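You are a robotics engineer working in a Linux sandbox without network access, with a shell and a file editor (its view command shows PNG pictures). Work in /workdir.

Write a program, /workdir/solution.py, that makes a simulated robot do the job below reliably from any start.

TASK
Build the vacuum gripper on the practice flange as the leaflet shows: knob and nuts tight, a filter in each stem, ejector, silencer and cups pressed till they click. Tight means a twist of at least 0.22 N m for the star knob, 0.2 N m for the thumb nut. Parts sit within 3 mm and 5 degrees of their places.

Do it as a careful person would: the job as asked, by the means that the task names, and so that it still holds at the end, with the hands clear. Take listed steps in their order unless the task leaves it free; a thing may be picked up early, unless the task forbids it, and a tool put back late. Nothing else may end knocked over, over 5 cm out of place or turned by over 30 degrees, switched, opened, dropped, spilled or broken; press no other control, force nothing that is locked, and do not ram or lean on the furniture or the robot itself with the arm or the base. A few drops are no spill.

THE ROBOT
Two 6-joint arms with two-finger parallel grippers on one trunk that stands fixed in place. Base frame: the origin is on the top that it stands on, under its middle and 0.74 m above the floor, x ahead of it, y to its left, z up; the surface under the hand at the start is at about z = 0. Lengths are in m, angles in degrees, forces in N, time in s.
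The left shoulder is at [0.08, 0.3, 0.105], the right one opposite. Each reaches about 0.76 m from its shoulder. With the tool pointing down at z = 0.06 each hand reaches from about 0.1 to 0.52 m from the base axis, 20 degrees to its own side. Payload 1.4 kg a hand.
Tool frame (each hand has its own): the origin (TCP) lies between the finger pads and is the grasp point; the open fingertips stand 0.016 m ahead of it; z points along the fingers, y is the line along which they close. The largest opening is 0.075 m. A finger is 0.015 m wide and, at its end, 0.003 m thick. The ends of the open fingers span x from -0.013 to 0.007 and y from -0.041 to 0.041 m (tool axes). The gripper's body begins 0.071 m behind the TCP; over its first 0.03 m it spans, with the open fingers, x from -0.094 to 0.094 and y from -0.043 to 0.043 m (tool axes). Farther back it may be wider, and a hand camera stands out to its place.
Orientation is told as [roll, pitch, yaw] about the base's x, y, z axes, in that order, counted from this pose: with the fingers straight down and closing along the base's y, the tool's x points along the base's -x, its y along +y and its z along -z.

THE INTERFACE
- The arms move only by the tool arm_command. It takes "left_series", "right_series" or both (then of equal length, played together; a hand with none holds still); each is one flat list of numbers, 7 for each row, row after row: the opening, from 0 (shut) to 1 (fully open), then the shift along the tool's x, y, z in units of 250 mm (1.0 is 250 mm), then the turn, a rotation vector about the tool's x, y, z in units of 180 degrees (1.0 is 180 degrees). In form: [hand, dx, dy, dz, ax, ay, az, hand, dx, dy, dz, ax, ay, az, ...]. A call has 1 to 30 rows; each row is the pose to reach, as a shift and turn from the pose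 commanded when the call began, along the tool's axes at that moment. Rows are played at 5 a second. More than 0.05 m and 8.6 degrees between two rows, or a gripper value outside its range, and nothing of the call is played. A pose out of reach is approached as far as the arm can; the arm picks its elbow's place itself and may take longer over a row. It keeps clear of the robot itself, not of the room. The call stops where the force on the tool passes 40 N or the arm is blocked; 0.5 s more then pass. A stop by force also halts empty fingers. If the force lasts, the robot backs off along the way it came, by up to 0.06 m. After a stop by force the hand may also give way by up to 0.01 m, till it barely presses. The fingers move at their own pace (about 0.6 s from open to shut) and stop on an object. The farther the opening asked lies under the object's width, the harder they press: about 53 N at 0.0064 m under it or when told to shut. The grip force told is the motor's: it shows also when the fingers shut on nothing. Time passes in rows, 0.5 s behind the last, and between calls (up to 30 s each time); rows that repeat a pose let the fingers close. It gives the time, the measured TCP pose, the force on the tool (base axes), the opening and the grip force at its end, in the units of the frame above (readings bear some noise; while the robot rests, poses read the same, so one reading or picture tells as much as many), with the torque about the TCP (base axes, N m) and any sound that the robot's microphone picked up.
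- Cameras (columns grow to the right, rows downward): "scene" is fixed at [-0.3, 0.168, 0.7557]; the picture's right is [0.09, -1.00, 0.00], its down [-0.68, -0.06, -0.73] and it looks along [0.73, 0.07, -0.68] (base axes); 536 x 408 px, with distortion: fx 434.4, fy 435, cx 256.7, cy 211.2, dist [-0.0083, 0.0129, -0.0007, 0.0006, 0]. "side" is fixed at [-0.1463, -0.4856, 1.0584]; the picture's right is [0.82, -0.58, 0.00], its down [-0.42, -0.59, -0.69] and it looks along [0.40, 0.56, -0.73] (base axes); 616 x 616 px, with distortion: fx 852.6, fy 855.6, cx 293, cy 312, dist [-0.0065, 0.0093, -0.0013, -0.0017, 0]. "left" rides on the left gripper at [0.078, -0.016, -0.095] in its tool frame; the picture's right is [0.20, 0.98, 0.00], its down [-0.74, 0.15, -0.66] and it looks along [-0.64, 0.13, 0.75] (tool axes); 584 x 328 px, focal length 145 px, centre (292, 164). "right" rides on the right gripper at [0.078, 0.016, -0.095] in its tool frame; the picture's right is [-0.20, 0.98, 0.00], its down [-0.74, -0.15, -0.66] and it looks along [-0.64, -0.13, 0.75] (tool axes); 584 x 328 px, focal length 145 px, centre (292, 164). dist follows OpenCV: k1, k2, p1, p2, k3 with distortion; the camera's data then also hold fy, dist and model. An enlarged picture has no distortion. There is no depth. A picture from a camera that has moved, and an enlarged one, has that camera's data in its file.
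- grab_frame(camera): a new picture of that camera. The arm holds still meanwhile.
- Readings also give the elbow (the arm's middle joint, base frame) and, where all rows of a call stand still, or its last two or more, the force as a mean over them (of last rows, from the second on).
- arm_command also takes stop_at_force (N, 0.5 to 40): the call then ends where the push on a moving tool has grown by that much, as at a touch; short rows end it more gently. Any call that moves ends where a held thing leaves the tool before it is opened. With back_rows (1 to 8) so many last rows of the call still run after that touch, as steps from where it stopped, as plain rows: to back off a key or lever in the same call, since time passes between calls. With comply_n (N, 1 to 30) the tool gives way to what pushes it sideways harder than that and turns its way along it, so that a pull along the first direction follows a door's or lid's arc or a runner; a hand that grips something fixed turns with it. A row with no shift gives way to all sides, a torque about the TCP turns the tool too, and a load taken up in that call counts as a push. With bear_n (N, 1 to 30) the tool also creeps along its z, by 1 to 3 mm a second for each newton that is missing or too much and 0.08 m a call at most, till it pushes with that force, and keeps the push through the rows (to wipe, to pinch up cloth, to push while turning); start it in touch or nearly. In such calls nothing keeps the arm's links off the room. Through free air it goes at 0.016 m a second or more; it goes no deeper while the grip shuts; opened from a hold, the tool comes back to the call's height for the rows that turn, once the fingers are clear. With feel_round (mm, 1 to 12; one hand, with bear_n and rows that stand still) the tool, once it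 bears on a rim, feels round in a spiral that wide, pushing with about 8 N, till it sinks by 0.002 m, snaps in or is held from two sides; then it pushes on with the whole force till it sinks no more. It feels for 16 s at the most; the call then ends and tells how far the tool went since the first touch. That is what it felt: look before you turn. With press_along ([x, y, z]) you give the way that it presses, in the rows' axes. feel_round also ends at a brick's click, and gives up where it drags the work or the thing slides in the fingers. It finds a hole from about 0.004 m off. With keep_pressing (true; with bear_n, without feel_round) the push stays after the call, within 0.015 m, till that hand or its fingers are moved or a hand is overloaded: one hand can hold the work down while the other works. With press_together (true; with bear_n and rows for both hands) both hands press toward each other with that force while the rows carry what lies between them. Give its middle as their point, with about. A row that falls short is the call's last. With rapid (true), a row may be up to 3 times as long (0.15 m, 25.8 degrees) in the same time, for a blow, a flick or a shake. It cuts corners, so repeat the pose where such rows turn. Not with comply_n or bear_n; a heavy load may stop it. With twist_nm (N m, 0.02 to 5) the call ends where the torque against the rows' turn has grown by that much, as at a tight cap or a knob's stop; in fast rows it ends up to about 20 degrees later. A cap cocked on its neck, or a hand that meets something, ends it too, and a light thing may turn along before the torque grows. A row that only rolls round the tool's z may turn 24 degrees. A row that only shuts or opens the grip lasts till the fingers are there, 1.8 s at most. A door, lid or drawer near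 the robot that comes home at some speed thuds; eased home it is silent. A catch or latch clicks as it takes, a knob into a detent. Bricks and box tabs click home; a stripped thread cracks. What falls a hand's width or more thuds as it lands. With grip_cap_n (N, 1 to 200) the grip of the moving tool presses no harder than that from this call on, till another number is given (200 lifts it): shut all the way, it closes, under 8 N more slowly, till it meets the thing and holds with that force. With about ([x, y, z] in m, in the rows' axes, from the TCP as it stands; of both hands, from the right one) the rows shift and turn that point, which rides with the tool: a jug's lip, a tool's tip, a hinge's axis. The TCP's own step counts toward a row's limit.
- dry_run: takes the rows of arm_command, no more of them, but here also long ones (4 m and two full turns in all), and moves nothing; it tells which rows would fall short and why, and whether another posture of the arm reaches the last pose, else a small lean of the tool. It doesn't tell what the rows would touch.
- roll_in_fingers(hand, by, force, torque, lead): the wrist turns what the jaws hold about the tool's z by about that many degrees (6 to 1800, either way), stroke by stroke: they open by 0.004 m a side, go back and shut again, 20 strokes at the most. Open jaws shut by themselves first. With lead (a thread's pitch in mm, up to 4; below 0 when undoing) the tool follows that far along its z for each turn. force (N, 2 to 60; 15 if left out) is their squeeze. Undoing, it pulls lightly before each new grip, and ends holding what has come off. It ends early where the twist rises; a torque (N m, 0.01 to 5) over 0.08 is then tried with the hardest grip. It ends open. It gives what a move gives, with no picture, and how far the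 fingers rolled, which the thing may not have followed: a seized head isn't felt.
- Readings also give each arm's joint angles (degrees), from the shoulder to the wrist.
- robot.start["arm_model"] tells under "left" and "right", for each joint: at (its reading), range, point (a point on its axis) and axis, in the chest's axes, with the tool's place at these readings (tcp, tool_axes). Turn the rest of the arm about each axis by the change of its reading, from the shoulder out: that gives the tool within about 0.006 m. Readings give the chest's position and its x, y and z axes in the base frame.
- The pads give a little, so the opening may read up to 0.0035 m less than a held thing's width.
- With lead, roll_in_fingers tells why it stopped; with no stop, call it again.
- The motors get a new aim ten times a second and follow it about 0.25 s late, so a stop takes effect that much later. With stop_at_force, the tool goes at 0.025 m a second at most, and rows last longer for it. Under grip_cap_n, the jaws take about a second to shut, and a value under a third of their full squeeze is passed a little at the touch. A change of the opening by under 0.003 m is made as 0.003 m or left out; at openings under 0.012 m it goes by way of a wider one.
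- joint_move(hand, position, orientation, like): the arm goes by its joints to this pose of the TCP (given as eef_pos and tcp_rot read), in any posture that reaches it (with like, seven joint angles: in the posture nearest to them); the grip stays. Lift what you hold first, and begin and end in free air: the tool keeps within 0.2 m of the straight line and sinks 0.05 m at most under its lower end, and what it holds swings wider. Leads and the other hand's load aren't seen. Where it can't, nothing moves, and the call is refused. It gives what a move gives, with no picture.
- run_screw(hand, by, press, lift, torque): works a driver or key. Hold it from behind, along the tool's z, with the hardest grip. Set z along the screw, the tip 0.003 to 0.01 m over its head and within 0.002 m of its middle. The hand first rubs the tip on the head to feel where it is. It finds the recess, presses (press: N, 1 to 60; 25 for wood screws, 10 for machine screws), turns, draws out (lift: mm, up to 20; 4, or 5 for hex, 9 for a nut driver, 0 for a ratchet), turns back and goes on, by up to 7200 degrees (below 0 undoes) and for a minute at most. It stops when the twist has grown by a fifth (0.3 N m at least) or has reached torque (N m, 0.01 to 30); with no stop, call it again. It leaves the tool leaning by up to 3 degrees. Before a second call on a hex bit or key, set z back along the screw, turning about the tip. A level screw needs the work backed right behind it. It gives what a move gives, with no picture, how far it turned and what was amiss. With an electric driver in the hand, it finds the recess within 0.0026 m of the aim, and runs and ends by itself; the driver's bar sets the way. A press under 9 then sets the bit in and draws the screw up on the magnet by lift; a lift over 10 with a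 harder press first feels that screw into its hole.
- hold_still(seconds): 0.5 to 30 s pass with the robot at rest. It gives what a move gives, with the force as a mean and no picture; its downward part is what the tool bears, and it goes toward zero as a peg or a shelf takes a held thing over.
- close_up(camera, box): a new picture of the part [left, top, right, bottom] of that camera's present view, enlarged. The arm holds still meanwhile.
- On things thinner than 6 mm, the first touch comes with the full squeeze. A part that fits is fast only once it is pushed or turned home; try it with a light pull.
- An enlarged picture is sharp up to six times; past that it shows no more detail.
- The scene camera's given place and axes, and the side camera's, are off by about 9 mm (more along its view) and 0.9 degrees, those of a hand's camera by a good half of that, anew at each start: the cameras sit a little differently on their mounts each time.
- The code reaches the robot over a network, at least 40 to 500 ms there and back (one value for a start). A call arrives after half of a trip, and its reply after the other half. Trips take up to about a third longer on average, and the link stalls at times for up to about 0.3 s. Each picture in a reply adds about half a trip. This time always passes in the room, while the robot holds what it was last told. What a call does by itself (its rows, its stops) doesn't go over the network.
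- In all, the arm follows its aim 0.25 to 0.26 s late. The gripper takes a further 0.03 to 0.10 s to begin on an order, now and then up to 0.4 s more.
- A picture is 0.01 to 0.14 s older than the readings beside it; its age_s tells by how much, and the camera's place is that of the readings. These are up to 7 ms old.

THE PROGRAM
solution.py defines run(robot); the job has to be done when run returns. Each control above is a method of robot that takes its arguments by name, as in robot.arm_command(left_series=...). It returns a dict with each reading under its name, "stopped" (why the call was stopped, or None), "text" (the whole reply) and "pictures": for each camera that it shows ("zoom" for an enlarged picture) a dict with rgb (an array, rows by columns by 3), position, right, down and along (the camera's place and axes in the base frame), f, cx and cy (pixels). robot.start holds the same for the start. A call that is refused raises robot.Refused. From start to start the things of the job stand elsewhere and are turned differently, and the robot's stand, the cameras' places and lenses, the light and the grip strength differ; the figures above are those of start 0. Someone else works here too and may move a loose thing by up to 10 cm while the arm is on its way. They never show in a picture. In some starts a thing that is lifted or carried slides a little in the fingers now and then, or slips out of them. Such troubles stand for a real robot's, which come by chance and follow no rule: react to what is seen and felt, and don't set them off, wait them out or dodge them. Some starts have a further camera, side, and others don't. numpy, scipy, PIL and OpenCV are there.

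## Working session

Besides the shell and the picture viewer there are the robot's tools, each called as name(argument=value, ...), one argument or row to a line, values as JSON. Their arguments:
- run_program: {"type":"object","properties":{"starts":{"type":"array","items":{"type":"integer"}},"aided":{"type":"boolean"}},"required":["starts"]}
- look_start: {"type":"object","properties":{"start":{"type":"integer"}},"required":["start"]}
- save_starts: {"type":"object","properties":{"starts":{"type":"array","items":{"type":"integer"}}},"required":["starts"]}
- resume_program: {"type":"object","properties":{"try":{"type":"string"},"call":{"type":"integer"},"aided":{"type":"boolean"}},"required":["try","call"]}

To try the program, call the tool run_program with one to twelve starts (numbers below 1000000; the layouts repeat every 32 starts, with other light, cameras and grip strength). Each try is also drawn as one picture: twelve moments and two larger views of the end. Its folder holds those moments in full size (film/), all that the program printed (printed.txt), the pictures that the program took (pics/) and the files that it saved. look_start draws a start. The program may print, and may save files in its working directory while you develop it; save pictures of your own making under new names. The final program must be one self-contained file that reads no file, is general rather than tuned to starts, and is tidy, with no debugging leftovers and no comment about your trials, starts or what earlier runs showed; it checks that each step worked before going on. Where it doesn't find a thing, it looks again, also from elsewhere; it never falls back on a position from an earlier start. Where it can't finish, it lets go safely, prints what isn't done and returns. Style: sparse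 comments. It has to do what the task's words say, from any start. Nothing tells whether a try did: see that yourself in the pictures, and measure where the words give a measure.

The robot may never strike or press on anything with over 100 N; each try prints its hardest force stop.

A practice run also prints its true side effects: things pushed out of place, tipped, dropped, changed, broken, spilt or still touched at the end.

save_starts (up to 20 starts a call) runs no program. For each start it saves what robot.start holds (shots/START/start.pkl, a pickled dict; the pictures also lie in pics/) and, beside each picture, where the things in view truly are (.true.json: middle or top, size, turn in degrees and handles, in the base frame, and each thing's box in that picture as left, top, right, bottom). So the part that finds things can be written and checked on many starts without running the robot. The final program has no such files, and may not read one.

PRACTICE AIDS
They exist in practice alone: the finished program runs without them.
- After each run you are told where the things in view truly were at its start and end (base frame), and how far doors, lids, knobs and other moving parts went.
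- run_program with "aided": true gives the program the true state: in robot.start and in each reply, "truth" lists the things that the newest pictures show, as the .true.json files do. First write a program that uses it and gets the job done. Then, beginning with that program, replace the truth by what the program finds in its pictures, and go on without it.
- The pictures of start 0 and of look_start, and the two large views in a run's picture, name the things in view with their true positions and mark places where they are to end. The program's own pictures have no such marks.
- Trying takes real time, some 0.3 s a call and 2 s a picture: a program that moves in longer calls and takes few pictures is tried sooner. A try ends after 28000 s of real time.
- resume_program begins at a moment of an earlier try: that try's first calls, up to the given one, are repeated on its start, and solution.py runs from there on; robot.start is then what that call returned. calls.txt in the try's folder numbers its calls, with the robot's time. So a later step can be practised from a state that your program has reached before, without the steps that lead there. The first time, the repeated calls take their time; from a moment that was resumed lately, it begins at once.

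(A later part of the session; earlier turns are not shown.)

```bash
cd /workdir; ls; ls -la src; wc -l src/*; cat b.sh; nproc; free -g
```

```text
__pycache__
_all.py
b.sh
build.sh
cal.py
cal0.pkl
calls.py
devlib.py
dumps
err0.pkl
last.sh
lay.pkl
lay.py
mont.py
old
pics
refine.py
replay.py
runs
shots
solution.py
src
start0
t.py
v
w0.pkl
world0.py
total 72
drwxr-xr-x  2 agent agent  4096 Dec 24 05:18 .
drwxr-xr-x 12 agent agent  4096 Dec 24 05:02 ..
-rw-r--r--  1 agent agent 11366 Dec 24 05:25 arm.py
-rw-r--r--  1 agent agent  3341 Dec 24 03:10 dbg.py
-rw-r--r--  1 agent agent  4100 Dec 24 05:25 kin.py
-rw-r--r--  1 agent agent  7648 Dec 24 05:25 room.py
-rw-r--r--  1 agent agent  8023 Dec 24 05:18 shapes.py
-rw-r--r--  1 agent agent 13151 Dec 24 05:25 vision.py
-rw-r--r--  1 agent agent  7410 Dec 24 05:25 world.py
  248 src/arm.py
   87 src/dbg.py
  155 src/kin.py
  150 src/room.py
  163 src/shapes.py
  271 src/vision.py
  190 src/world.py
 1264 total
#!/bin/bash
cd /workdir/src; cat $(for n in kin shapes vision world arm dbg x0 "$@"; do echo $n.py; done) > ../solution.py; python3 -m py_compile ../solution.py
2
               total        used        free      shared  buff/cache   available
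Mem:               3           0           3           0           0           3
Swap:              0           0           0
```

```bash
cd /workdir/src; cat kin.py shapes.py
```

```text
import math

import cv2
import numpy as np
from scipy.spatial.transform import Rotation

DOWN = np.diag([-1.0, 1.0, -1.0])
UP = np.array([0.0, 0.0, 1.0])


class Trouble(Exception):
    pass


# ---------------------------------------------------------------- poses and the arm's geometry

def rot(v):
    return cv2.Rodrigues(np.array(v, float))[0]


def rotvec(R):
    return Rotation.from_matrix(R).as_rotvec()


def rx(a):
    c, s = math.cos(a), math.sin(a)
    return np.array([[1, 0, 0], [0, c, -s], [0, s, c]])


def ry(a):
    c, s = math.cos(a), math.sin(a)
    return np.array([[c, 0, s], [0, 1, 0], [-s, 0, c]])


def rz(a):
    c, s = math.cos(a), math.sin(a)
    return np.array([[c, -s, 0], [s, c, 0], [0, 0, 1]])


def pose(p=(0, 0, 0), R=None):
    T = np.eye(4)
    T[:3, 3] = p
    if R is not None:
        T[:3, :3] = R
    return T


def inv(T):
    return pose(-T[:3, :3].T @ T[:3, 3], T[:3, :3].T)


def apply(T, P):
    return np.asarray(P, float) @ T[:3, :3].T + T[:3, 3]


def unit(v):
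    return np.asarray(v, float) / np.linalg.norm(v)


def wrap(a):
    return (a + math.pi) % (2 * math.pi) - math.pi


def rpy_to_R(rpy):
    return Rotation.from_euler('xyz', rpy, degrees=True).as_matrix() @ DOWN


def yaw_of(T):
    return math.atan2(T[1, 0], T[0, 0])


def lean_of(T):
    return math.acos(max(-1.0, min(1.0, T[2, 2])))


def raised(T, height):
    return pose(T[:3, 3] + height * UP, T[:3, :3])


def nudged(T, x, pivot=None):
    """A pose shifted by x[:3] and turned by x[3:] about the pivot, both in base axes."""
    pivot = T[:3, 3] if pivot is None else pivot
    R = rot(x[3:6])
    return pose(pivot + x[:3] + R @ (T[:3, 3] - pivot), R @ T[:3, :3])


def gap(A, B):
    return np.r_[B[:3, 3] - A[:3, 3], rotvec(B[:3, :3] @ A[:3, :3].T)]


def between(A, B, share):
    return nudged(A, share * gap(A, B))


def tool_axes(heading, tilt):
    """Fingers closing level, leaning by tilt from straight down toward the heading."""
    return rz(heading) @ ry(-tilt) @ DOWN


# Joint vector: turn, shoulder, elbow, wrist pitch, wrist yaw, roll; radians, the same sense on both arms.
SIDE = {'left': 1, 'right': -1}
UPPER, FORE, FORE_BEND = 0.264, 0.25224, math.atan2(0.06, 0.245)
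WRIST, HAND, CRANK = 0.074, 0.1663, 0.044
LOW = np.radians([-148, -88, 16, -88, -88, -118])
HIGH = np.radians([148, 118, 175, 88, 88, 118])


def foot(hand):
    return np.array([0.06, 0.3 * SIDE[hand], 0.105])


def joints_of(hand, angles):
    a, s = np.radians(angles), SIDE[hand]
    return np.array([-s * a[0], a[1], a[3], a[4], s * (a[5] - math.pi / 2), s * a[6]])


def chain(hand, q):
    """Points on the six joint axes, the axes, and the tool's pose."""
    R1 = rz(q[0])
    shoulder = foot(hand) + 0.02 * R1[:, 0]
    elbow = shoulder + UPPER * (R1 @ ry(q[1]))[:, 2]
    wrist = elbow + FORE * (R1 @ ry(q[1] + q[2] - FORE_BEND))[:, 2]
    R4 = R1 @ ry(q[1] + q[2] + q[3])
    cross = wrist + WRIST * R4[:, 2]
    R5 = R4 @ rx(-q[4])
    R6 = R5 @ rz(-q[5])
    T = pose(cross + R6 @ [CRANK, 0, HAND], R6)
    points = np.array([foot(hand), shoulder, elbow, wrist, cross, cross])
    axes = np.array([UP, R1[:, 1], R1[:, 1], R1[:, 1], -R4[:, 0], -R5[:, 2]])
    return points, axes, T


def forward(hand, q):
    return chain(hand, q)[2]


def inverse(hand, T):
    """Joint vector for a tool pose (limits unchecked), or None if it lies too far."""
    R = T[:3, :3]
    c = T[:3, 3] - R @ [CRANK, 0, HAND] - foot(hand)
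    q0 = math.atan2(c[1], c[0])
    L = rz(-q0) @ R
    q4 = math.asin(max(-1.0, min(1.0, L[1, 2])))
    pitch = math.atan2(L[0, 2], L[2, 2]) % (2 * math.pi)
    E = (ry(pitch) @ rx(-q4)).T @ L
    q5 = -math.atan2(E[1, 0], E[0, 0])
    r = math.hypot(c[0], c[1]) - 0.02 - WRIST * math.sin(pitch)
    h = c[2] - WRIST * math.cos(pitch)
    cos = (r * r + h * h - UPPER ** 2 - FORE ** 2) / (2 * UPPER * FORE)
    if abs(cos) > 1:
        return None
    bend = math.acos(cos)
    q1 = math.atan2(r, h) - math.atan2(FORE * math.sin(bend), UPPER + FORE * math.cos(bend))
    q2 = bend + FORE_BEND
    return np.array([q0, q1, q2, pitch - q1 - q2, q4, q5])


# ---------------------------------------------------------------- shapes of the parts (mm in, metres kept)

MM = 0.001
STEP = 1.6 * MM


def circle(x, y, z, r, step=STEP):
    a = np.linspace(0, 2 * math.pi, max(20, int(2 * math.pi * r / step)), endpoint=False)
    c, s = np.cos(a), np.sin(a)
    return np.stack([x + r * c, y + r * s, z + 0 * a], 1), np.stack([-s, c, 0 * a], 1)


def segment(a, b, step=STEP):
    a, b = np.asarray(a, float), np.asarray(b, float)
    n = max(1, int(np.linalg.norm(b - a) / step))
    return a + np.outer((np.arange(n) + 0.5) / n, b - a), np.tile(unit(b - a), (n, 1))


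def joined(curves):
    return tuple(np.concatenate(column) for column in zip(*curves))


class Round:
    """An upright turned piece, given as (radius, height) pairs from below."""

    def __init__(self, cue, profile, at=(0, 0)):
        self.cue = cue
        self.r, self.z = np.array(profile, float).T * MM
        self.x, self.y = np.array(at, float) * MM
        self.z0, self.z1 = self.z[0], self.z[-1]
        self.centre = np.array([self.x, self.y, (self.z0 + self.z1) / 2])
        self.corner = self.r.max()
        self.half = np.full(2, self.corner)
        self.size = math.hypot(self.corner, (self.z1 - self.z0) / 2)
        self.rims = [circle(self.x, self.y, z, r) for r, z in zip(self.r, self.z)]
        self.outline = joined(self.rims)

    def inside(self, P):
        return np.hypot(P[..., 0] - self.x, P[..., 1] - self.y) < np.interp(P[..., 2], self.z, self.r)

    def edges(self, eye):
        curves = list(self.rims)
        away, bearing = math.hypot(eye[0] - self.x, eye[1] - self.y), math.atan2(eye[1] - self.y, eye[0] - self.x)
        for r0, z0, r1, z1 in zip(self.r, self.z, self.r[1:], self.z[1:]):
            reach = r0 + (r1 - r0) * (eye[2] - z0) / (z1 - z0)
            if z1 - z0 > 2.5 * MM and abs(reach) < away:
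                for sign in (-1, 1):
                    a = bearing + sign * math.acos(reach / away)
                    c, s = math.cos(a), math.sin(a)
                    curves.append(segment([self.x + r0 * c, self.y + r0 * s, z0], [self.x + r1 * c, self.y + r1 * s, z1]))
        return joined(curves)


class Slab:
    """A level plate with rounded corners."""

    def __init__(self, cue, length, width, z0, z1, corner=0.0, at=(0, 0), step=2.5):
        self.cue = cue
        self.half = np.array([length, width]) * MM / 2
        self.z0, self.z1, self.corner = z0 * MM, z1 * MM, corner * MM
        self.centre = np.array([*at, (z0 + z1) / 2]) * MM
        self.size = math.hypot(*self.half, (self.z1 - self.z0) / 2)
        (a, b), (c, d) = self.half, self.half - self.corner
        curves = []
        for z in (self.z0, self.z1):
            for s in (-1, 1):
                curves += [segment([-c, s * b, z], [c, s * b, z], step * MM), segment([s * a, -d, z], [s * a, d, z], step * MM)]
            if corner > 2:
                P, T = circle(0, 0, z, self.corner)
                curves.append((P + np.sign(P) * [c, d, 0], T))
        P, T = joined(curves)
        self.outline = P + [*self.centre[:2], 0], T

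    def inside(self, P):
        d = np.maximum(np.abs(P[..., :2] - self.centre[:2]) - self.half + self.corner, 0)
        return np.hypot(d[..., 0], d[..., 1]) <= self.corner

    def edges(self, eye):
        return self.outline


class Wedge:
    """A piece of oblong section, given as rows (z, x0, x1, y0, y1)."""

    def __init__(self, cue, rows):
        self.cue = cue
        self.z, *self.sides = np.array(rows, float).T * MM
        self.z0, self.z1 = self.z[0], self.z[-1]
        x0, x1, y0, y1 = self.sides
        ribs = np.array([np.stack([x, y, self.z], 1) for x, y in ((x0, y0), (x1, y0), (x1, y1), (x0, y1))])
        self.centre = (ribs.min((0, 1)) + ribs.max((0, 1))) / 2
        self.size = np.linalg.norm(ribs - self.centre, axis=2).max()
        self.outline = joined([segment(a, b, MM) for rib in ribs for a, b in zip(rib, rib[1:])]
                              + [segment(ribs[k - 1, -1], ribs[k, -1], 0.3 * MM) for k in range(4)])

    def inside(self, P):
        x0, x1, y0, y1 = (np.interp(P[..., 2], self.z, side) for side in self.sides)
        return (P[..., 0] > x0) & (P[..., 0] < x1) & (P[..., 1] > y0) & (P[..., 1] < y1)

    def edges(self, eye):
        return self.outline


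class Shape:
    """Solid pieces, and marks: level circles (cue of their inside, x, y, z, radius)."""

    def __init__(self, solids, marks=()):
        self.solids = solids
        self.bottom, self.top = min(s.z0 for s in solids), max(s.z1 for s in solids)
        self.points = np.vstack([s.outline[0][::5] for s in solids])
        self.radius = np.hypot(self.points[:, 0], self.points[:, 1]).max()
        self.marks = []
        for cue, *place in marks:
            x, y, z, r = np.array(place, float) * MM
            P, T = circle(x, y, z, r)
            self.marks.append((cue, P, T, np.cross(T, UP)))


CORNERS = [(i, j) for i in (-1, 1) for j in (-1, 1)]
STEM_AT, STUD_AT, PORT_AT = (87, 50), 87, 45
FLANGE_TOP, FRAME_THICK, COLLAR, KEEPER_THICK, TRAY_TOP, REST_TOP = 42, 16, 4, 8, 14, 12

FINGER = [(-68, -94, 6.5, 2.5, 25), (-50, -94, 6.5, 2.5, 23), (-38, -58.5, 6.5, 2.1, 16.2), (-17.6, -35.5, 6.5, 0.75, 7.5),
          (12, -7.4, 6.5, -0.1, 2.05), (13, -6.4, 5.5, -0.1, 1.9)]


def finger(sign):
    rows = [(z, x0, x1, *sorted((sign * y0, sign * y1))) for z, x0, x1, y0, y1 in FINGER]
    return Shape([Wedge(None, rows[:3]), Wedge('dark', rows[2:4]), Wedge('dark', rows[3:])])


# Each part's origin is the middle of the face that it rests on once built in.
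SHAPES = {
    'finger+': finger(1), 'finger-': finger(-1),
    'palm': Shape([Slab(None, 106, 92, -89, -61, 0, (-44, 0)), Round(None, [(29, -165), (29, -89)], (-44, 0))]),
    'flange': Shape(
        [Slab('dark', 129.4, 99.5, 0, 7.8), Round('light', [(34, 7.8), (34, 20.6), (28, 31)]),
         Round('any', [(31.5, 34.3), (31.5, 42)]), Round('any', [(4, 42), (4, 71.4), (3.2, 72.2)]),
         Round('any', [(3, 42), (3, 52), (1.5, 54)], (0, -16))],
        [('light', 54.2 * i, 39.2 * j, 10.2, 4.4) for i, j in CORNERS] + [('any', 0, 0, 42, 31.5)]),
    'frame': Shape(
        [Slab('blue', 150, 48, 0, 16)] + [Slab('blue', 34, 136, 0, 16, 8, (s * STUD_AT, 0)) for s in (-1, 1)]
        + [Round('any', [(3, 16), (3, 39.2), (2.3, 40)], (s * STUD_AT, 0)) for s in (-1, 1)],
        [('hole', i * STEM_AT[0], j * STEM_AT[1], 16, 8.2) for i, j in CORNERS]
        + [('yellow', -PORT_AT, 0, 16.1, 13), ('blue', -PORT_AT, 0, 16.1, 6.2), ('red', PORT_AT, 0, 16.1, 15),
           ('blue', PORT_AT, 0, 16.1, 8.2), ('hole', 0, 0, 16, 4.3), ('hole', 0, -16, 16, 3.3)]),
    'keeper': Shape([Slab('dark', 33.8, 135.7, 0, 8, 6)], [('any', 0, s * STEM_AT[1], 8, 11.4) for s in (-1, 1)] + [('hole', 0, 0, 8, 3.3)]),
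    'tray': Shape([Slab('wood', 240, 100, 0, 14, step=4)]),
    'plinth': Shape([Slab(None, 74, 204, 0, 12, step=10)]),
    'leaflet': Shape([Slab(None, 580, 320, -150, 0, step=50)]),
    'wall': Shape([Slab(None, 3000, 200, 0, 1200, step=200)]),
    'stem': Shape([Round(None, [(8, -10), (8, 0)]), Round('any', [(14, 0), (14, 4)]), Round('any', [(11, 4), (11, 38.8), (9.9, 40)])],
                  [('hole', 0, 0, 39.3, 6.35), ('any', 0, 0, 4, 14)]),
    'filter': Shape([Round('white', [(6, 0), (6, 23.4), (5.3, 24)])]),
    'silencer': Shape([Round(None, [(6, -10), (6, 0)]), Round('yellow', [(9, 0), (9, 29.8), (7, 32)])]),
    'ejector': Shape([Round(None, [(8, -10), (8, 0)]), Round('red', [(11, 0), (11, 29.3), (9, 31.5)]),
                      Round('dark', [(6.4, 31.5), (6.4, 36.8), (5.4, 37.8)])]),
    'knob': Shape([Round('dark', [(10, 0), (10, 6)]), Round('dark', [(17.1, 6), (17.1, 16)])], [('hole', 0, 0, 16, 4.3)]),
    'nut': Shape([Round('yellow', [(8.1, 0), (8.1, 6)]), Round('yellow', [(12.1, 6), (12.6, 7), (12.6, 15), (12.1, 16)])], [('hole', 0, 0, 16, 3.3)]),
    'cup': Shape([Round('green', [(14.9, 0), (14.9, 12), (19, 16.5), (20, 18.5), (19.8, 20.5), (13.5, 26.5), (21.5, 34.5), (21.5, 35)])]),
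}
```

```bash
cd /workdir/src; cat vision.py world.py
```

```text
# ---------------------------------------------------------------- fitting shapes to pictures

# Weights on red, green and blue under which a thing reads higher than what lies around it; the colours come first,
# and the last two may read higher or lower.
CUES = {'blue': (-1, 0, 1), 'green': (-0.5, 1, -0.5), 'yellow': (0.5, 0.5, -1), 'wood': (1.2, 0, -1.2), 'red': (1, -1, 0),
        'dark': (-0.33, -0.33, -0.33), 'hole': (-0.4, -0.4, -0.6), 'light': (0.33, 0.33, 0.33), 'white': (0.2, 0.2, 0.8),
        'any': (0.33, 0.33, 0.33)}
CUE_NAMES = list(CUES)
DARK, WHITE, ANY = (CUE_NAMES.index(name) for name in ('dark', 'white', 'any'))


class Body:
    """A shape at a pose."""

    def __init__(self, kind, T):
        self.kind, self.T, self.shape = kind, T, SHAPES[kind]

    def pieces(self):
        return [apply(self.T, s.outline[0]) for s in self.shape.solids]


def table_white(rgb):
    px = rgb.reshape(-1, 3)[::7].astype(float)
    level = px.mean(1)
    px = px[(np.ptp(px, axis=1) < 0.25 * level) & (level > 0.55 * np.percentile(level, 90))]
    return np.median(px, axis=0)


class View:
    def __init__(self, picture, white=None):
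        self.rgb = picture['rgb']
        self.h, self.w = self.rgb.shape[:2]
        self.f = np.array([picture['f'], picture.get('fy') or picture['f']], float)
        self.c = np.array([picture['cx'], picture['cy']], float) - 0.5
        dist = picture.get('dist')
        if dist is not None and np.any(dist):
            K = np.array([[self.f[0], 0, self.c[0]], [0, self.f[1], self.c[1]], [0, 0, 1]])
            self.rgb = cv2.undistort(self.rgb, K, np.array(dist, float))
        u, _, v = np.linalg.svd(np.array([picture['right'], picture['down'], picture['along']], float).T)
        self.T = pose(picture['position'], u @ v)
        self.white = table_white(self.rgb) if white is None else white
        self.image = (self.rgb / self.white).astype(np.float32)
        self.blocked = np.zeros((self.h, self.w), bool)
        self.slopes = {}

    def pixels(self, C):
        return C[..., :2] / np.maximum(C[..., 2:], 1e-3) * self.f + self.c

    def project(self, P):
        return self.pixels(apply(inv(self.T), P))

    def rays(self, uv):
        d = (np.asarray(uv, float) - self.c) / self.f
        return np.concatenate([d, np.ones_like(d[..., :1])], -1) @ self.T[:3, :3].T

    def on_level(self, uv, z):
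        d = self.rays(uv)
        return self.T[:3, 3] + d * ((z - self.T[2, 3]) / np.minimum(d[..., 2:], -1e-3))

    def free(self, uv, margin=2):
        u, v = uv[..., 0], uv[..., 1]
        ok = (u > margin) & (v > margin) & (u < self.w - 1 - margin) & (v < self.h - 1 - margin)
        return ok & ~self.blocked[np.clip(v, 0, self.h - 1).astype(int), np.clip(u, 0, self.w - 1).astype(int)]

    def outlines(self, groups):
        """A mask of the convex outlines of groups of points."""
        mask, back = np.zeros((self.h, self.w), np.uint8), inv(self.T)
        for points in groups:
            C = apply(back, points)
            C = C[C[:, 2] > 0.02]
            if len(C) > 2:
                cv2.fillConvexPoly(mask, cv2.convexHull(np.clip(self.pixels(C), -3e4, 3e4).round().astype(np.int32)), 1)
        return mask > 0

    def slope(self, cue, blur):
        """Gradient of a cue, scaled so that a sharp step reads as its height."""
        if (cue, blur) not in self.slopes:
            g = cv2.GaussianBlur(self.image @ np.float32(CUES[CUE_NAMES[cue]]), (0, 0), blur)
            k = 2.5 * math.hypot(blur, 1.0) / 8
            self.slopes[cue, blur] = np.dstack([cv2.Sobel(g, -1, 1, 0), cv2.Sobel(g, -1, 0, 1)]) * k
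        return self.slopes[cue, blur]

    def falls(self, uv, normal, cues, blur):
        """How much each sample's cue falls along its normal; uv is samples by trials by 2."""
        out = np.zeros(uv.shape[:2], np.float32)
        for cue in np.unique(cues):
            pick = cues == cue
            g = cv2.remap(self.slope(cue, blur), uv[pick].astype(np.float32), None, cv2.INTER_LINEAR)
            n = normal[pick][:, None, :].astype(np.float32)
            along = -(g[..., 0] * n[..., 0] + g[..., 1] * n[..., 1])
            across = np.abs(g[..., 0] * n[..., 1] - g[..., 1] * n[..., 0])
            out[pick] = np.maximum((np.abs(along) if cue >= WHITE else along) - 0.7 * across, 0)
        return out


def first_hits(things, eye, dirs):
    """For rays eye + t * dirs: t of the first solid met, and a number for its thing and cue."""
    depth, owner = np.full(len(dirs), np.inf), np.full(len(dirs), -1)
    steps = np.linspace(0.002, 0.998, 24)
    for k, thing in enumerate(things):
        back = inv(thing.T)
        e, D = apply(back, eye), dirs @ back[:3, :3].T
        dd = (D * D).sum(1)
        for solid in thing.shape.solids:
            mid = D @ (solid.centre - e) / dd
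            half = solid.size ** 2 - ((e + D * mid[:, None] - solid.centre) ** 2).sum(1)
            near = np.flatnonzero((half > 0) & (mid > 0))
            if not len(near):
                continue
            d, half, mid = D[near], np.sqrt(half[near] / dd[near]), mid[near]
            dz = np.where(np.abs(d[:, 2]) < 1e-6, 1e-6, d[:, 2])
            ta, tb = (solid.z0 - e[2]) / dz, (solid.z1 - e[2]) / dz
            lo, hi = np.maximum(np.minimum(ta, tb), mid - half), np.minimum(np.maximum(ta, tb), mid + half)
            t = lo[:, None] + (hi - lo)[:, None] * steps
            t = np.where(solid.inside(e + d[:, None] * t[..., None]) & (hi > lo)[:, None], t, np.inf).min(1)
            nearer = t < depth[near]
            depth[near[nearer]] = t[nearer]
            owner[near[nearer]] = 16 * k + (CUE_NAMES.index(solid.cue) if solid.cue else 15)
    return depth, owner


def visible_edges(view, thing, scene, most=500):
    """The thing's edges that the view shows: points in its own frame, outward normals in the picture, cues."""
    things = [thing] + [t for t in scene if t is not thing]
    eye, to_camera = view.T[:3, 3], inv(view.T) @ thing.T
    own_eye = apply(inv(thing.T), eye)
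    parts = [(s.cue, *s.edges(own_eye), None) for s in thing.shape.solids if s.cue] + thing.shape.marks
    P, T = joined([p[1:3] for p in parts])
    cues = np.concatenate([np.full(len(p[1]), CUE_NAMES.index(p[0])) for p in parts])
    out = np.concatenate([np.zeros_like(p[1]) if p[3] is None else p[3] for p in parts])
    C = apply(to_camera, P)
    uv = view.pixels(C)
    keep = (C[:, 2] > 0.02) & view.free(uv) & (apply(thing.T, P)[:, 2] > -0.002)
    P, T, cues, out, C, uv = (a[keep] for a in (P, T, cues, out, C, uv))
    if not len(P):
        return P, uv, cues
    along = view.pixels(apply(to_camera, P + 1e-4 * T)) - uv
    normal = along[:, ::-1] * [1, -1] / (np.linalg.norm(along, axis=1, keepdims=True) + 1e-9)
    side = normal * (0.45 * MM * view.f[0] / C[:, 2:])
    depth, owner = first_hits(things, eye, view.rays(np.concatenate([uv - side, uv + side])))
    depth, owner = depth.reshape(2, -1), owner.reshape(2, -1)
    is_mark = out.any(1)
    mine = owner == cues
    grain = 5 * MM * C[:, 2] / np.linalg.norm(C, axis=1)
    behind = np.where(mine[0], depth[1], depth[0]) > C[:, 2] - 0.3 * grain
    front = np.where(mine[0], depth[0], depth[1]) > C[:, 2] - 2 * grain
    beyond = np.where(mine[0], owner[1], owner[0])
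    beyond = np.where(beyond < 0, 15, beyond % 16)
    outline = (mine[0] != mine[1]) & behind & front & ((beyond != cues) | (cues == ANY))
    keep = np.where(is_mark, (depth.min(0) > C[:, 2] - 0.5 * grain) & (own_eye[2] > P[:, 2]), outline)
    outward = ((view.pixels(apply(to_camera, P + 1e-4 * out)) - uv) * normal).sum(1) > 0
    borrow = ~is_mark & np.isin(cues, (DARK, WHITE)) & (beyond < DARK)
    normal = normal * np.where(np.where(is_mark, outward, mine[0]) != borrow, 1, -1)[:, None]
    cues = np.where(borrow, beyond, cues)
    keep = np.flatnonzero(keep)
    if len(keep) > most:
        keep = keep[np.linspace(0, len(keep) - 1, most).astype(int)]
    return P[keep], normal[keep], cues[keep]


def pixel_motion(view, P):
    """Pixels of world points and their change with the points' places."""
    C = apply(inv(view.T), P)
    A = np.zeros((len(P), 2, 3))
    A[:, 0, 0], A[:, 1, 1] = view.f[0] / C[:, 2], view.f[1] / C[:, 2]
    A[:, :, 2] = -view.f * C[:, :2] / C[:, 2:] ** 2
    return view.pixels(C), A @ view.T[:3, :3].T


def twist_motion(A, arms):
    return np.concatenate([A, np.cross(arms[:, None, :], A)], 2)


def strength(fall):
    fall = np.maximum(fall - 0.02, 0)
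    return fall / (fall + 0.08)


def search(view, uv, normal, cues, J, trials=1500):
    """The change x (unit normal prior) whose pixel shifts J x put the most samples on edges."""
    rng = np.random.default_rng(0)
    if len(uv) > 260:
        pick = np.linspace(0, len(uv) - 1, 260).astype(int)
        uv, normal, cues, J = uv[pick], normal[pick], cues[pick], J[pick]
    _, gain, axes = np.linalg.svd(J.reshape(-1, J.shape[2]) / math.sqrt(len(J)), full_matrices=False)
    X = rng.normal(size=(trials, len(gain))) * np.where(np.arange(len(gain)) < 2, 1.3, 0.8) @ axes
    X[0] = 0
    blur = min([b for b in (1, 1.5, 2, 3, 4, 6) if b > gain[0] / 8] + [8])
    while True:
        moved = uv[:, None] + np.moveaxis(J @ X.T, 2, 1)
        score = strength(view.falls(moved, normal, cues, blur)).mean(0) - 0.004 * (X * X).sum(1)
        best = X[np.argsort(-score)[:12]]
        if blur == 1 and len(X) < trials:
            return best[0]
        scatter = np.minimum(1.0 * blur / np.maximum(gain, 1e-6), 0.5)
        X = np.repeat(best, 40, 0) + (rng.normal(size=(480, len(gain))) * scatter) @ axes
        X[::40] = best
        blur = max([b for b in (1.5, 2, 3, 4, 6) if b < 0.7 * blur] + [1])


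def settle(view, uv, normal, cues, J, x, pulls):
    """Robust least squares from the change x on: the new x, its covariance, and which samples lie on edges."""
    offsets = np.arange(-5, 5.01, 0.5)
    fall = view.falls(uv[:, None] + normal[:, None] * offsets[:, None], normal, cues, 1)
    a, b, c = fall[:, :-2], fall[:, 1:-1], fall[:, 2:]
    peak = np.where((b >= a) & (b > c) & (b > 0.35 * fall.max(1, keepdims=True)), strength(b), 0)
    where = offsets[1:-1] + 0.25 * (a - c) / np.minimum(a - 2 * b + c, -1e-6)
    N = (normal[:, :, None] * J).sum(1)
    share = min(1.0, 60 / len(uv))
    step = np.zeros(len(x))
    rows = np.arange(len(uv))
    for width in (2.5, 2.0, 1.5, 1.2, 1.0, 1.0):
        like = peak / (1 + ((where - (N @ step)[:, None]) / width) ** 2) ** 2
        k = like.argmax(1)
        weight, target = like[rows, k] * pulls, np.where(like[rows, k] > 0, where[rows, k], 0)
        H = N.T @ (N * (weight * share / 0.5 ** 2)[:, None]) + np.eye(len(x))
        step = np.linalg.solve(H, N.T @ (weight * share / 0.5 ** 2 * target) - x)
    found = (peak[rows, k] > 0.25) & (np.abs(target - N @ step) < 1.5)
    return x + step, np.linalg.inv(H), found


class Fit:
    """Moves bodies by spread @ x (six rows each: shift and turn; x is unit normal) till their edges meet the picture's.
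    A body's support is the share of its visible edges that were found; bodies with little support don't pull."""

    def __init__(self, view, bodies, spread, others=(), wide=True):
        self.view, self.bodies, scene = view, bodies, list(bodies) + list(others)
        self.spreads = spread.reshape(len(bodies), 6, -1)
        self.starts = [b.T for b in bodies]
        self.x, self.cov = np.zeros(spread.shape[1]), np.eye(spread.shape[1])
        self.support, self.count = np.zeros(len(bodies)), np.zeros(len(bodies), int)
        pulls = np.ones(len(bodies))
        for turn in range(3):
            if turn < 2:
                self.edges = [visible_edges(view, b, scene) for b in bodies]
            uv, normal, cues, J, whose = self.samples()
            if len(uv) < 8:
                return
            if turn == 0 and wide:
                self.place(search(view, uv, normal, cues, J))
                continue
            x, self.cov, self.found = settle(view, uv, normal, cues, J, self.x, pulls[whose])
            self.place(x)
            self.count = np.bincount(whose, minlength=len(bodies))
            self.support = np.bincount(whose, self.found, len(bodies)) / np.maximum(self.count, 1)
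            pulls = self.support > 0.25

    def sound(self):
        pulls = self.support > 0.25
        found = self.support[pulls] @ self.count[pulls]
        return found >= max(20, 0.55 * self.count[pulls].sum(), 0.25 * self.count.sum())

    def place(self, x):
        self.x = x
        for body, start, spread in zip(self.bodies, self.starts, self.spreads):
            body.T = nudged(start, spread @ x)

    def samples(self):
        out = []
        for k, (body, spread, (P, normal, cues)) in enumerate(zip(self.bodies, self.spreads, self.edges)):
            P = apply(body.T, P)
            uv, A = pixel_motion(self.view, P)
            out.append((uv, normal, cues, twist_motion(A, P - body.T[:3, 3]) @ spread, np.full(len(P), k)))
        return joined(out)


def spread(xy=0.0, z=0.0, tilt=0.0, yaw=0.0):
    """Spread of a pose, from mm and degrees."""
    return np.diag([xy * MM, xy * MM, z * MM, *np.radians([tilt, tilt, yaw])])


# ---------------------------------------------------------------- one Kalman filter over arms, cameras and things

class Node:
    """A pose, local to a parent's; its six error terms are a shift and a turn in the parent's axes."""
    size = 6

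    def __init__(self, local, parent=None):
        self.local, self.parent = local, parent

    @property
    def T(self):
        return self.local if self.parent is None else self.parent.T @ self.local

    @property
    def p(self):
        return self.T[:3, 3]

    def motion(self, n, at):
        """Shift (of the point at) and turn of this node for each term of the state."""
        J = np.zeros((6, n)) if self.parent is None else self.parent.motion(n, at)
        R = np.eye(3) if self.parent is None else self.parent.T[:3, :3]
        J[:, self.terms] = np.hstack([np.vstack([R, 0 * R]), turns(R.T, at - self.p)])
        return J

    def correct(self, x):
        self.local = nudged(self.local, x)


def turns(axes, arms):
    return np.hstack([np.cross(axes, arms), axes]).T


class Thing(Node):
    def __init__(self, kind, local, parent=None):
        super().__init__(local, parent)
        self.kind, self.shape = kind, SHAPES[kind]

    def body(self):
        return Body(self.kind, self.T)


class Camera(Node):
    def __init__(self, name, picture, parent=None):
        self.name, self.lens = name, View(picture)
        self.mount = self.lens.T if parent is None else inv(parent.read) @ self.lens.T
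        super().__init__(self.mount, parent)

    def box(self, points, most):
        """The part of the picture that holds the points, enlarged so many times at most."""
        lens = self.lens
        size = np.array([lens.w, lens.h])
        uv = np.clip(lens.pixels(apply(inv(self.T), points)), 0, size)
        extent = size * np.clip((np.ptp(uv, axis=0) / size).max(), 1 / most, 1)
        corner = np.clip((uv.min(0) + uv.max(0) - extent) / 2, 0, size - extent)
        return [int(round(v)) for v in (*corner, *(corner + extent))]


MID = np.radians([0, 45, 80, 45, 0, 0])
STRAIGHTEST = math.radians(30)
MASSES = np.array([[0, 0, 0, 0], [1, 0.8, 0.4, 0.7], [0, 1.4, 0.7, 1.2], [0, 0, 2.4, 4.2], [0, 0, 0, 10], [0, 0, 0, 0]])
WOBBLE = np.diag(spread(0.9, 0.8, 0.2, 0.2))


class Tool(Node):
    """The true tool pose. Terms: a shift that the joints make up, the base's lean, the joints' offsets,
    gains and sags, and a wobble that fades as the arm moves."""
    size = 30
    prior = np.concatenate([np.diag(spread(3.5, 3.5, 0.8, 0.6)), np.radians([1.0, 1.0, 1.2, 2.5, 1.8, 2]), np.full(6, 0.004),
                            np.radians([0, 0.7, 0.7, 0.7, 0.5, 0]), WOBBLE])

    def __init__(self, hand, read, q):
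        super().__init__(None)
        self.hand, self.values = hand, np.zeros(self.size)
        self.set_reading(read, q)

    def first_spread(self):
        """Whatever the joints' errors, the tool starts within millimetres of its reading."""
        S = np.diag(self.prior)
        S[:3, 3:24] -= self.own_motion(self.p)[:3, 3:24] * self.prior[3:24]
        return S

    def joint_terms(self, q):
        points, axes, T = chain(self.hand, q)
        J = turns(axes, T[:3, 3] - points)
        shift = np.linalg.solve(J.T @ J + 0.011 ** 2 * np.eye(6), J.T[:, :3])
        arms = MASSES @ np.vstack([points[2:5], apply(T, [-CRANK, 0, -0.1])]) - MASSES.sum(1)[:, None] * points
        sag = arms[:, 0] * axes[:, 1] - arms[:, 1] * axes[:, 0]
        return np.hstack([shift, np.zeros((6, 3)), np.eye(6), np.diag(q - MID), np.diag(sag)])

    def true_joints(self, q):
        return q + self.joint_terms(q) @ self.values[:24]

    def model(self, q):
        T = forward(self.hand, self.true_joints(q))
        return nudged(nudged(T, np.r_[0, 0, 0, self.values[3:6]], foot(self.hand)), self.values[24:])

    def set_reading(self, read, q):
        self.read, self.q = read, q
        self.local = self.model(q) @ inv(forward(self.hand, q)) @ read

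    def joints_for(self, T):
        """The joint readings at which the tool truly has this pose, or None."""
        goal = inverse(self.hand, nudged(nudged(T, -self.values[24:]), np.r_[0, 0, 0, -self.values[3:6]], foot(self.hand)))
        if goal is None or goal[2] < STRAIGHTEST:
            return None
        q = goal + max(0, 0.8 - goal[2]) * np.array([0, -0.5, 1, -0.5, 0, 0])
        for _ in range(12):
            miss = goal - self.true_joints(q)
            q = q + miss
            if np.abs(miss).max() < 3e-4:
                return q
        return None

    def own_motion(self, at):
        points, axes, _ = chain(self.hand, self.true_joints(self.q))
        J = turns(axes, at - points) @ self.joint_terms(self.q)
        J[:, 3:6] = turns(np.eye(3), at - foot(self.hand))
        return np.hstack([J, np.eye(6)[:, :3], turns(np.eye(3), at - self.p)])

    def motion(self, n, at):
        J = np.zeros((6, n))
        J[:, self.terms] = self.own_motion(at)
        return J

    def correct(self, x):
        self.values = self.values + x
        self.set_reading(self.read, self.q)


class Belief:
    def __init__(self):
        self.nodes, self.P = [], np.zeros((0, 0))

    def add(self, node, spread):
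        n = len(self.P)
        node.terms = slice(n, n + node.size)
        self.nodes.append(node)
        self.P = np.pad(self.P, (0, node.size))
        self.loosen(node, spread)
        return node

    def loosen(self, node, spread):
        self.P[node.terms, node.terms] += spread @ spread.T

    def attach(self, node, parent, local, spread):
        node.parent, node.local = parent, local
        self.P[node.terms], self.P[:, node.terms] = 0, 0
        self.loosen(node, spread)

    def moved(self, tool, read, q):
        way = np.abs(q - tool.q) @ [0.45, 0.45, 0.35, 0.2, 0.15, 0.08]
        keep = math.exp(-way / 0.25 - 0.03 * min(1.0, way / 0.002))
        wobble = slice(tool.terms.stop - 6, tool.terms.stop)
        self.P[wobble] *= keep
        self.P[:, wobble] *= keep
        self.P[wobble, wobble] += np.diag((1 - keep ** 2) * WOBBLE ** 2)
        tool.values[-6:] *= keep
        tool.set_reading(read, q)

    def relative(self, node, other):
        n = len(self.P)
        return node.motion(n, node.p) - other.motion(n, node.p)

    def doubt(self, node, other):
        """How far, at one sigma, a node's place may be off as seen from another."""
        J = self.relative(node, other)[:3]
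        return math.sqrt(np.linalg.eigvalsh(J @ self.P @ J.T)[-1])

    def fit(self, view, things, others, wide):
        """Fits things to a view within the present doubt; the result can then be accepted."""
        camera = view.camera
        view.T = camera.T
        J = np.vstack([self.relative(t, camera) for t in things])
        C = J @ self.P @ J.T
        for k, thing in enumerate(things):
            sight = np.r_[thing.p - camera.p, 0, 0, 0]
            floor = spread(0.08, 0.08, 0.1, 0.05)
            C[6 * k:6 * k + 6, 6 * k:6 * k + 6] += floor @ floor + np.outer(sight, sight) * 0.002 ** 2
        root = np.linalg.cholesky(C)
        fit = Fit(view, [t.body() for t in things], root, others, wide)
        fit.gain = np.linalg.solve(root, J @ self.P).T
        return fit

    def accept(self, fit):
        x = fit.gain @ fit.x
        self.P = self.P - fit.gain @ (np.eye(len(fit.x)) - fit.cov) @ fit.gain.T
        for node in self.nodes:
            node.correct(x[node.terms])
```

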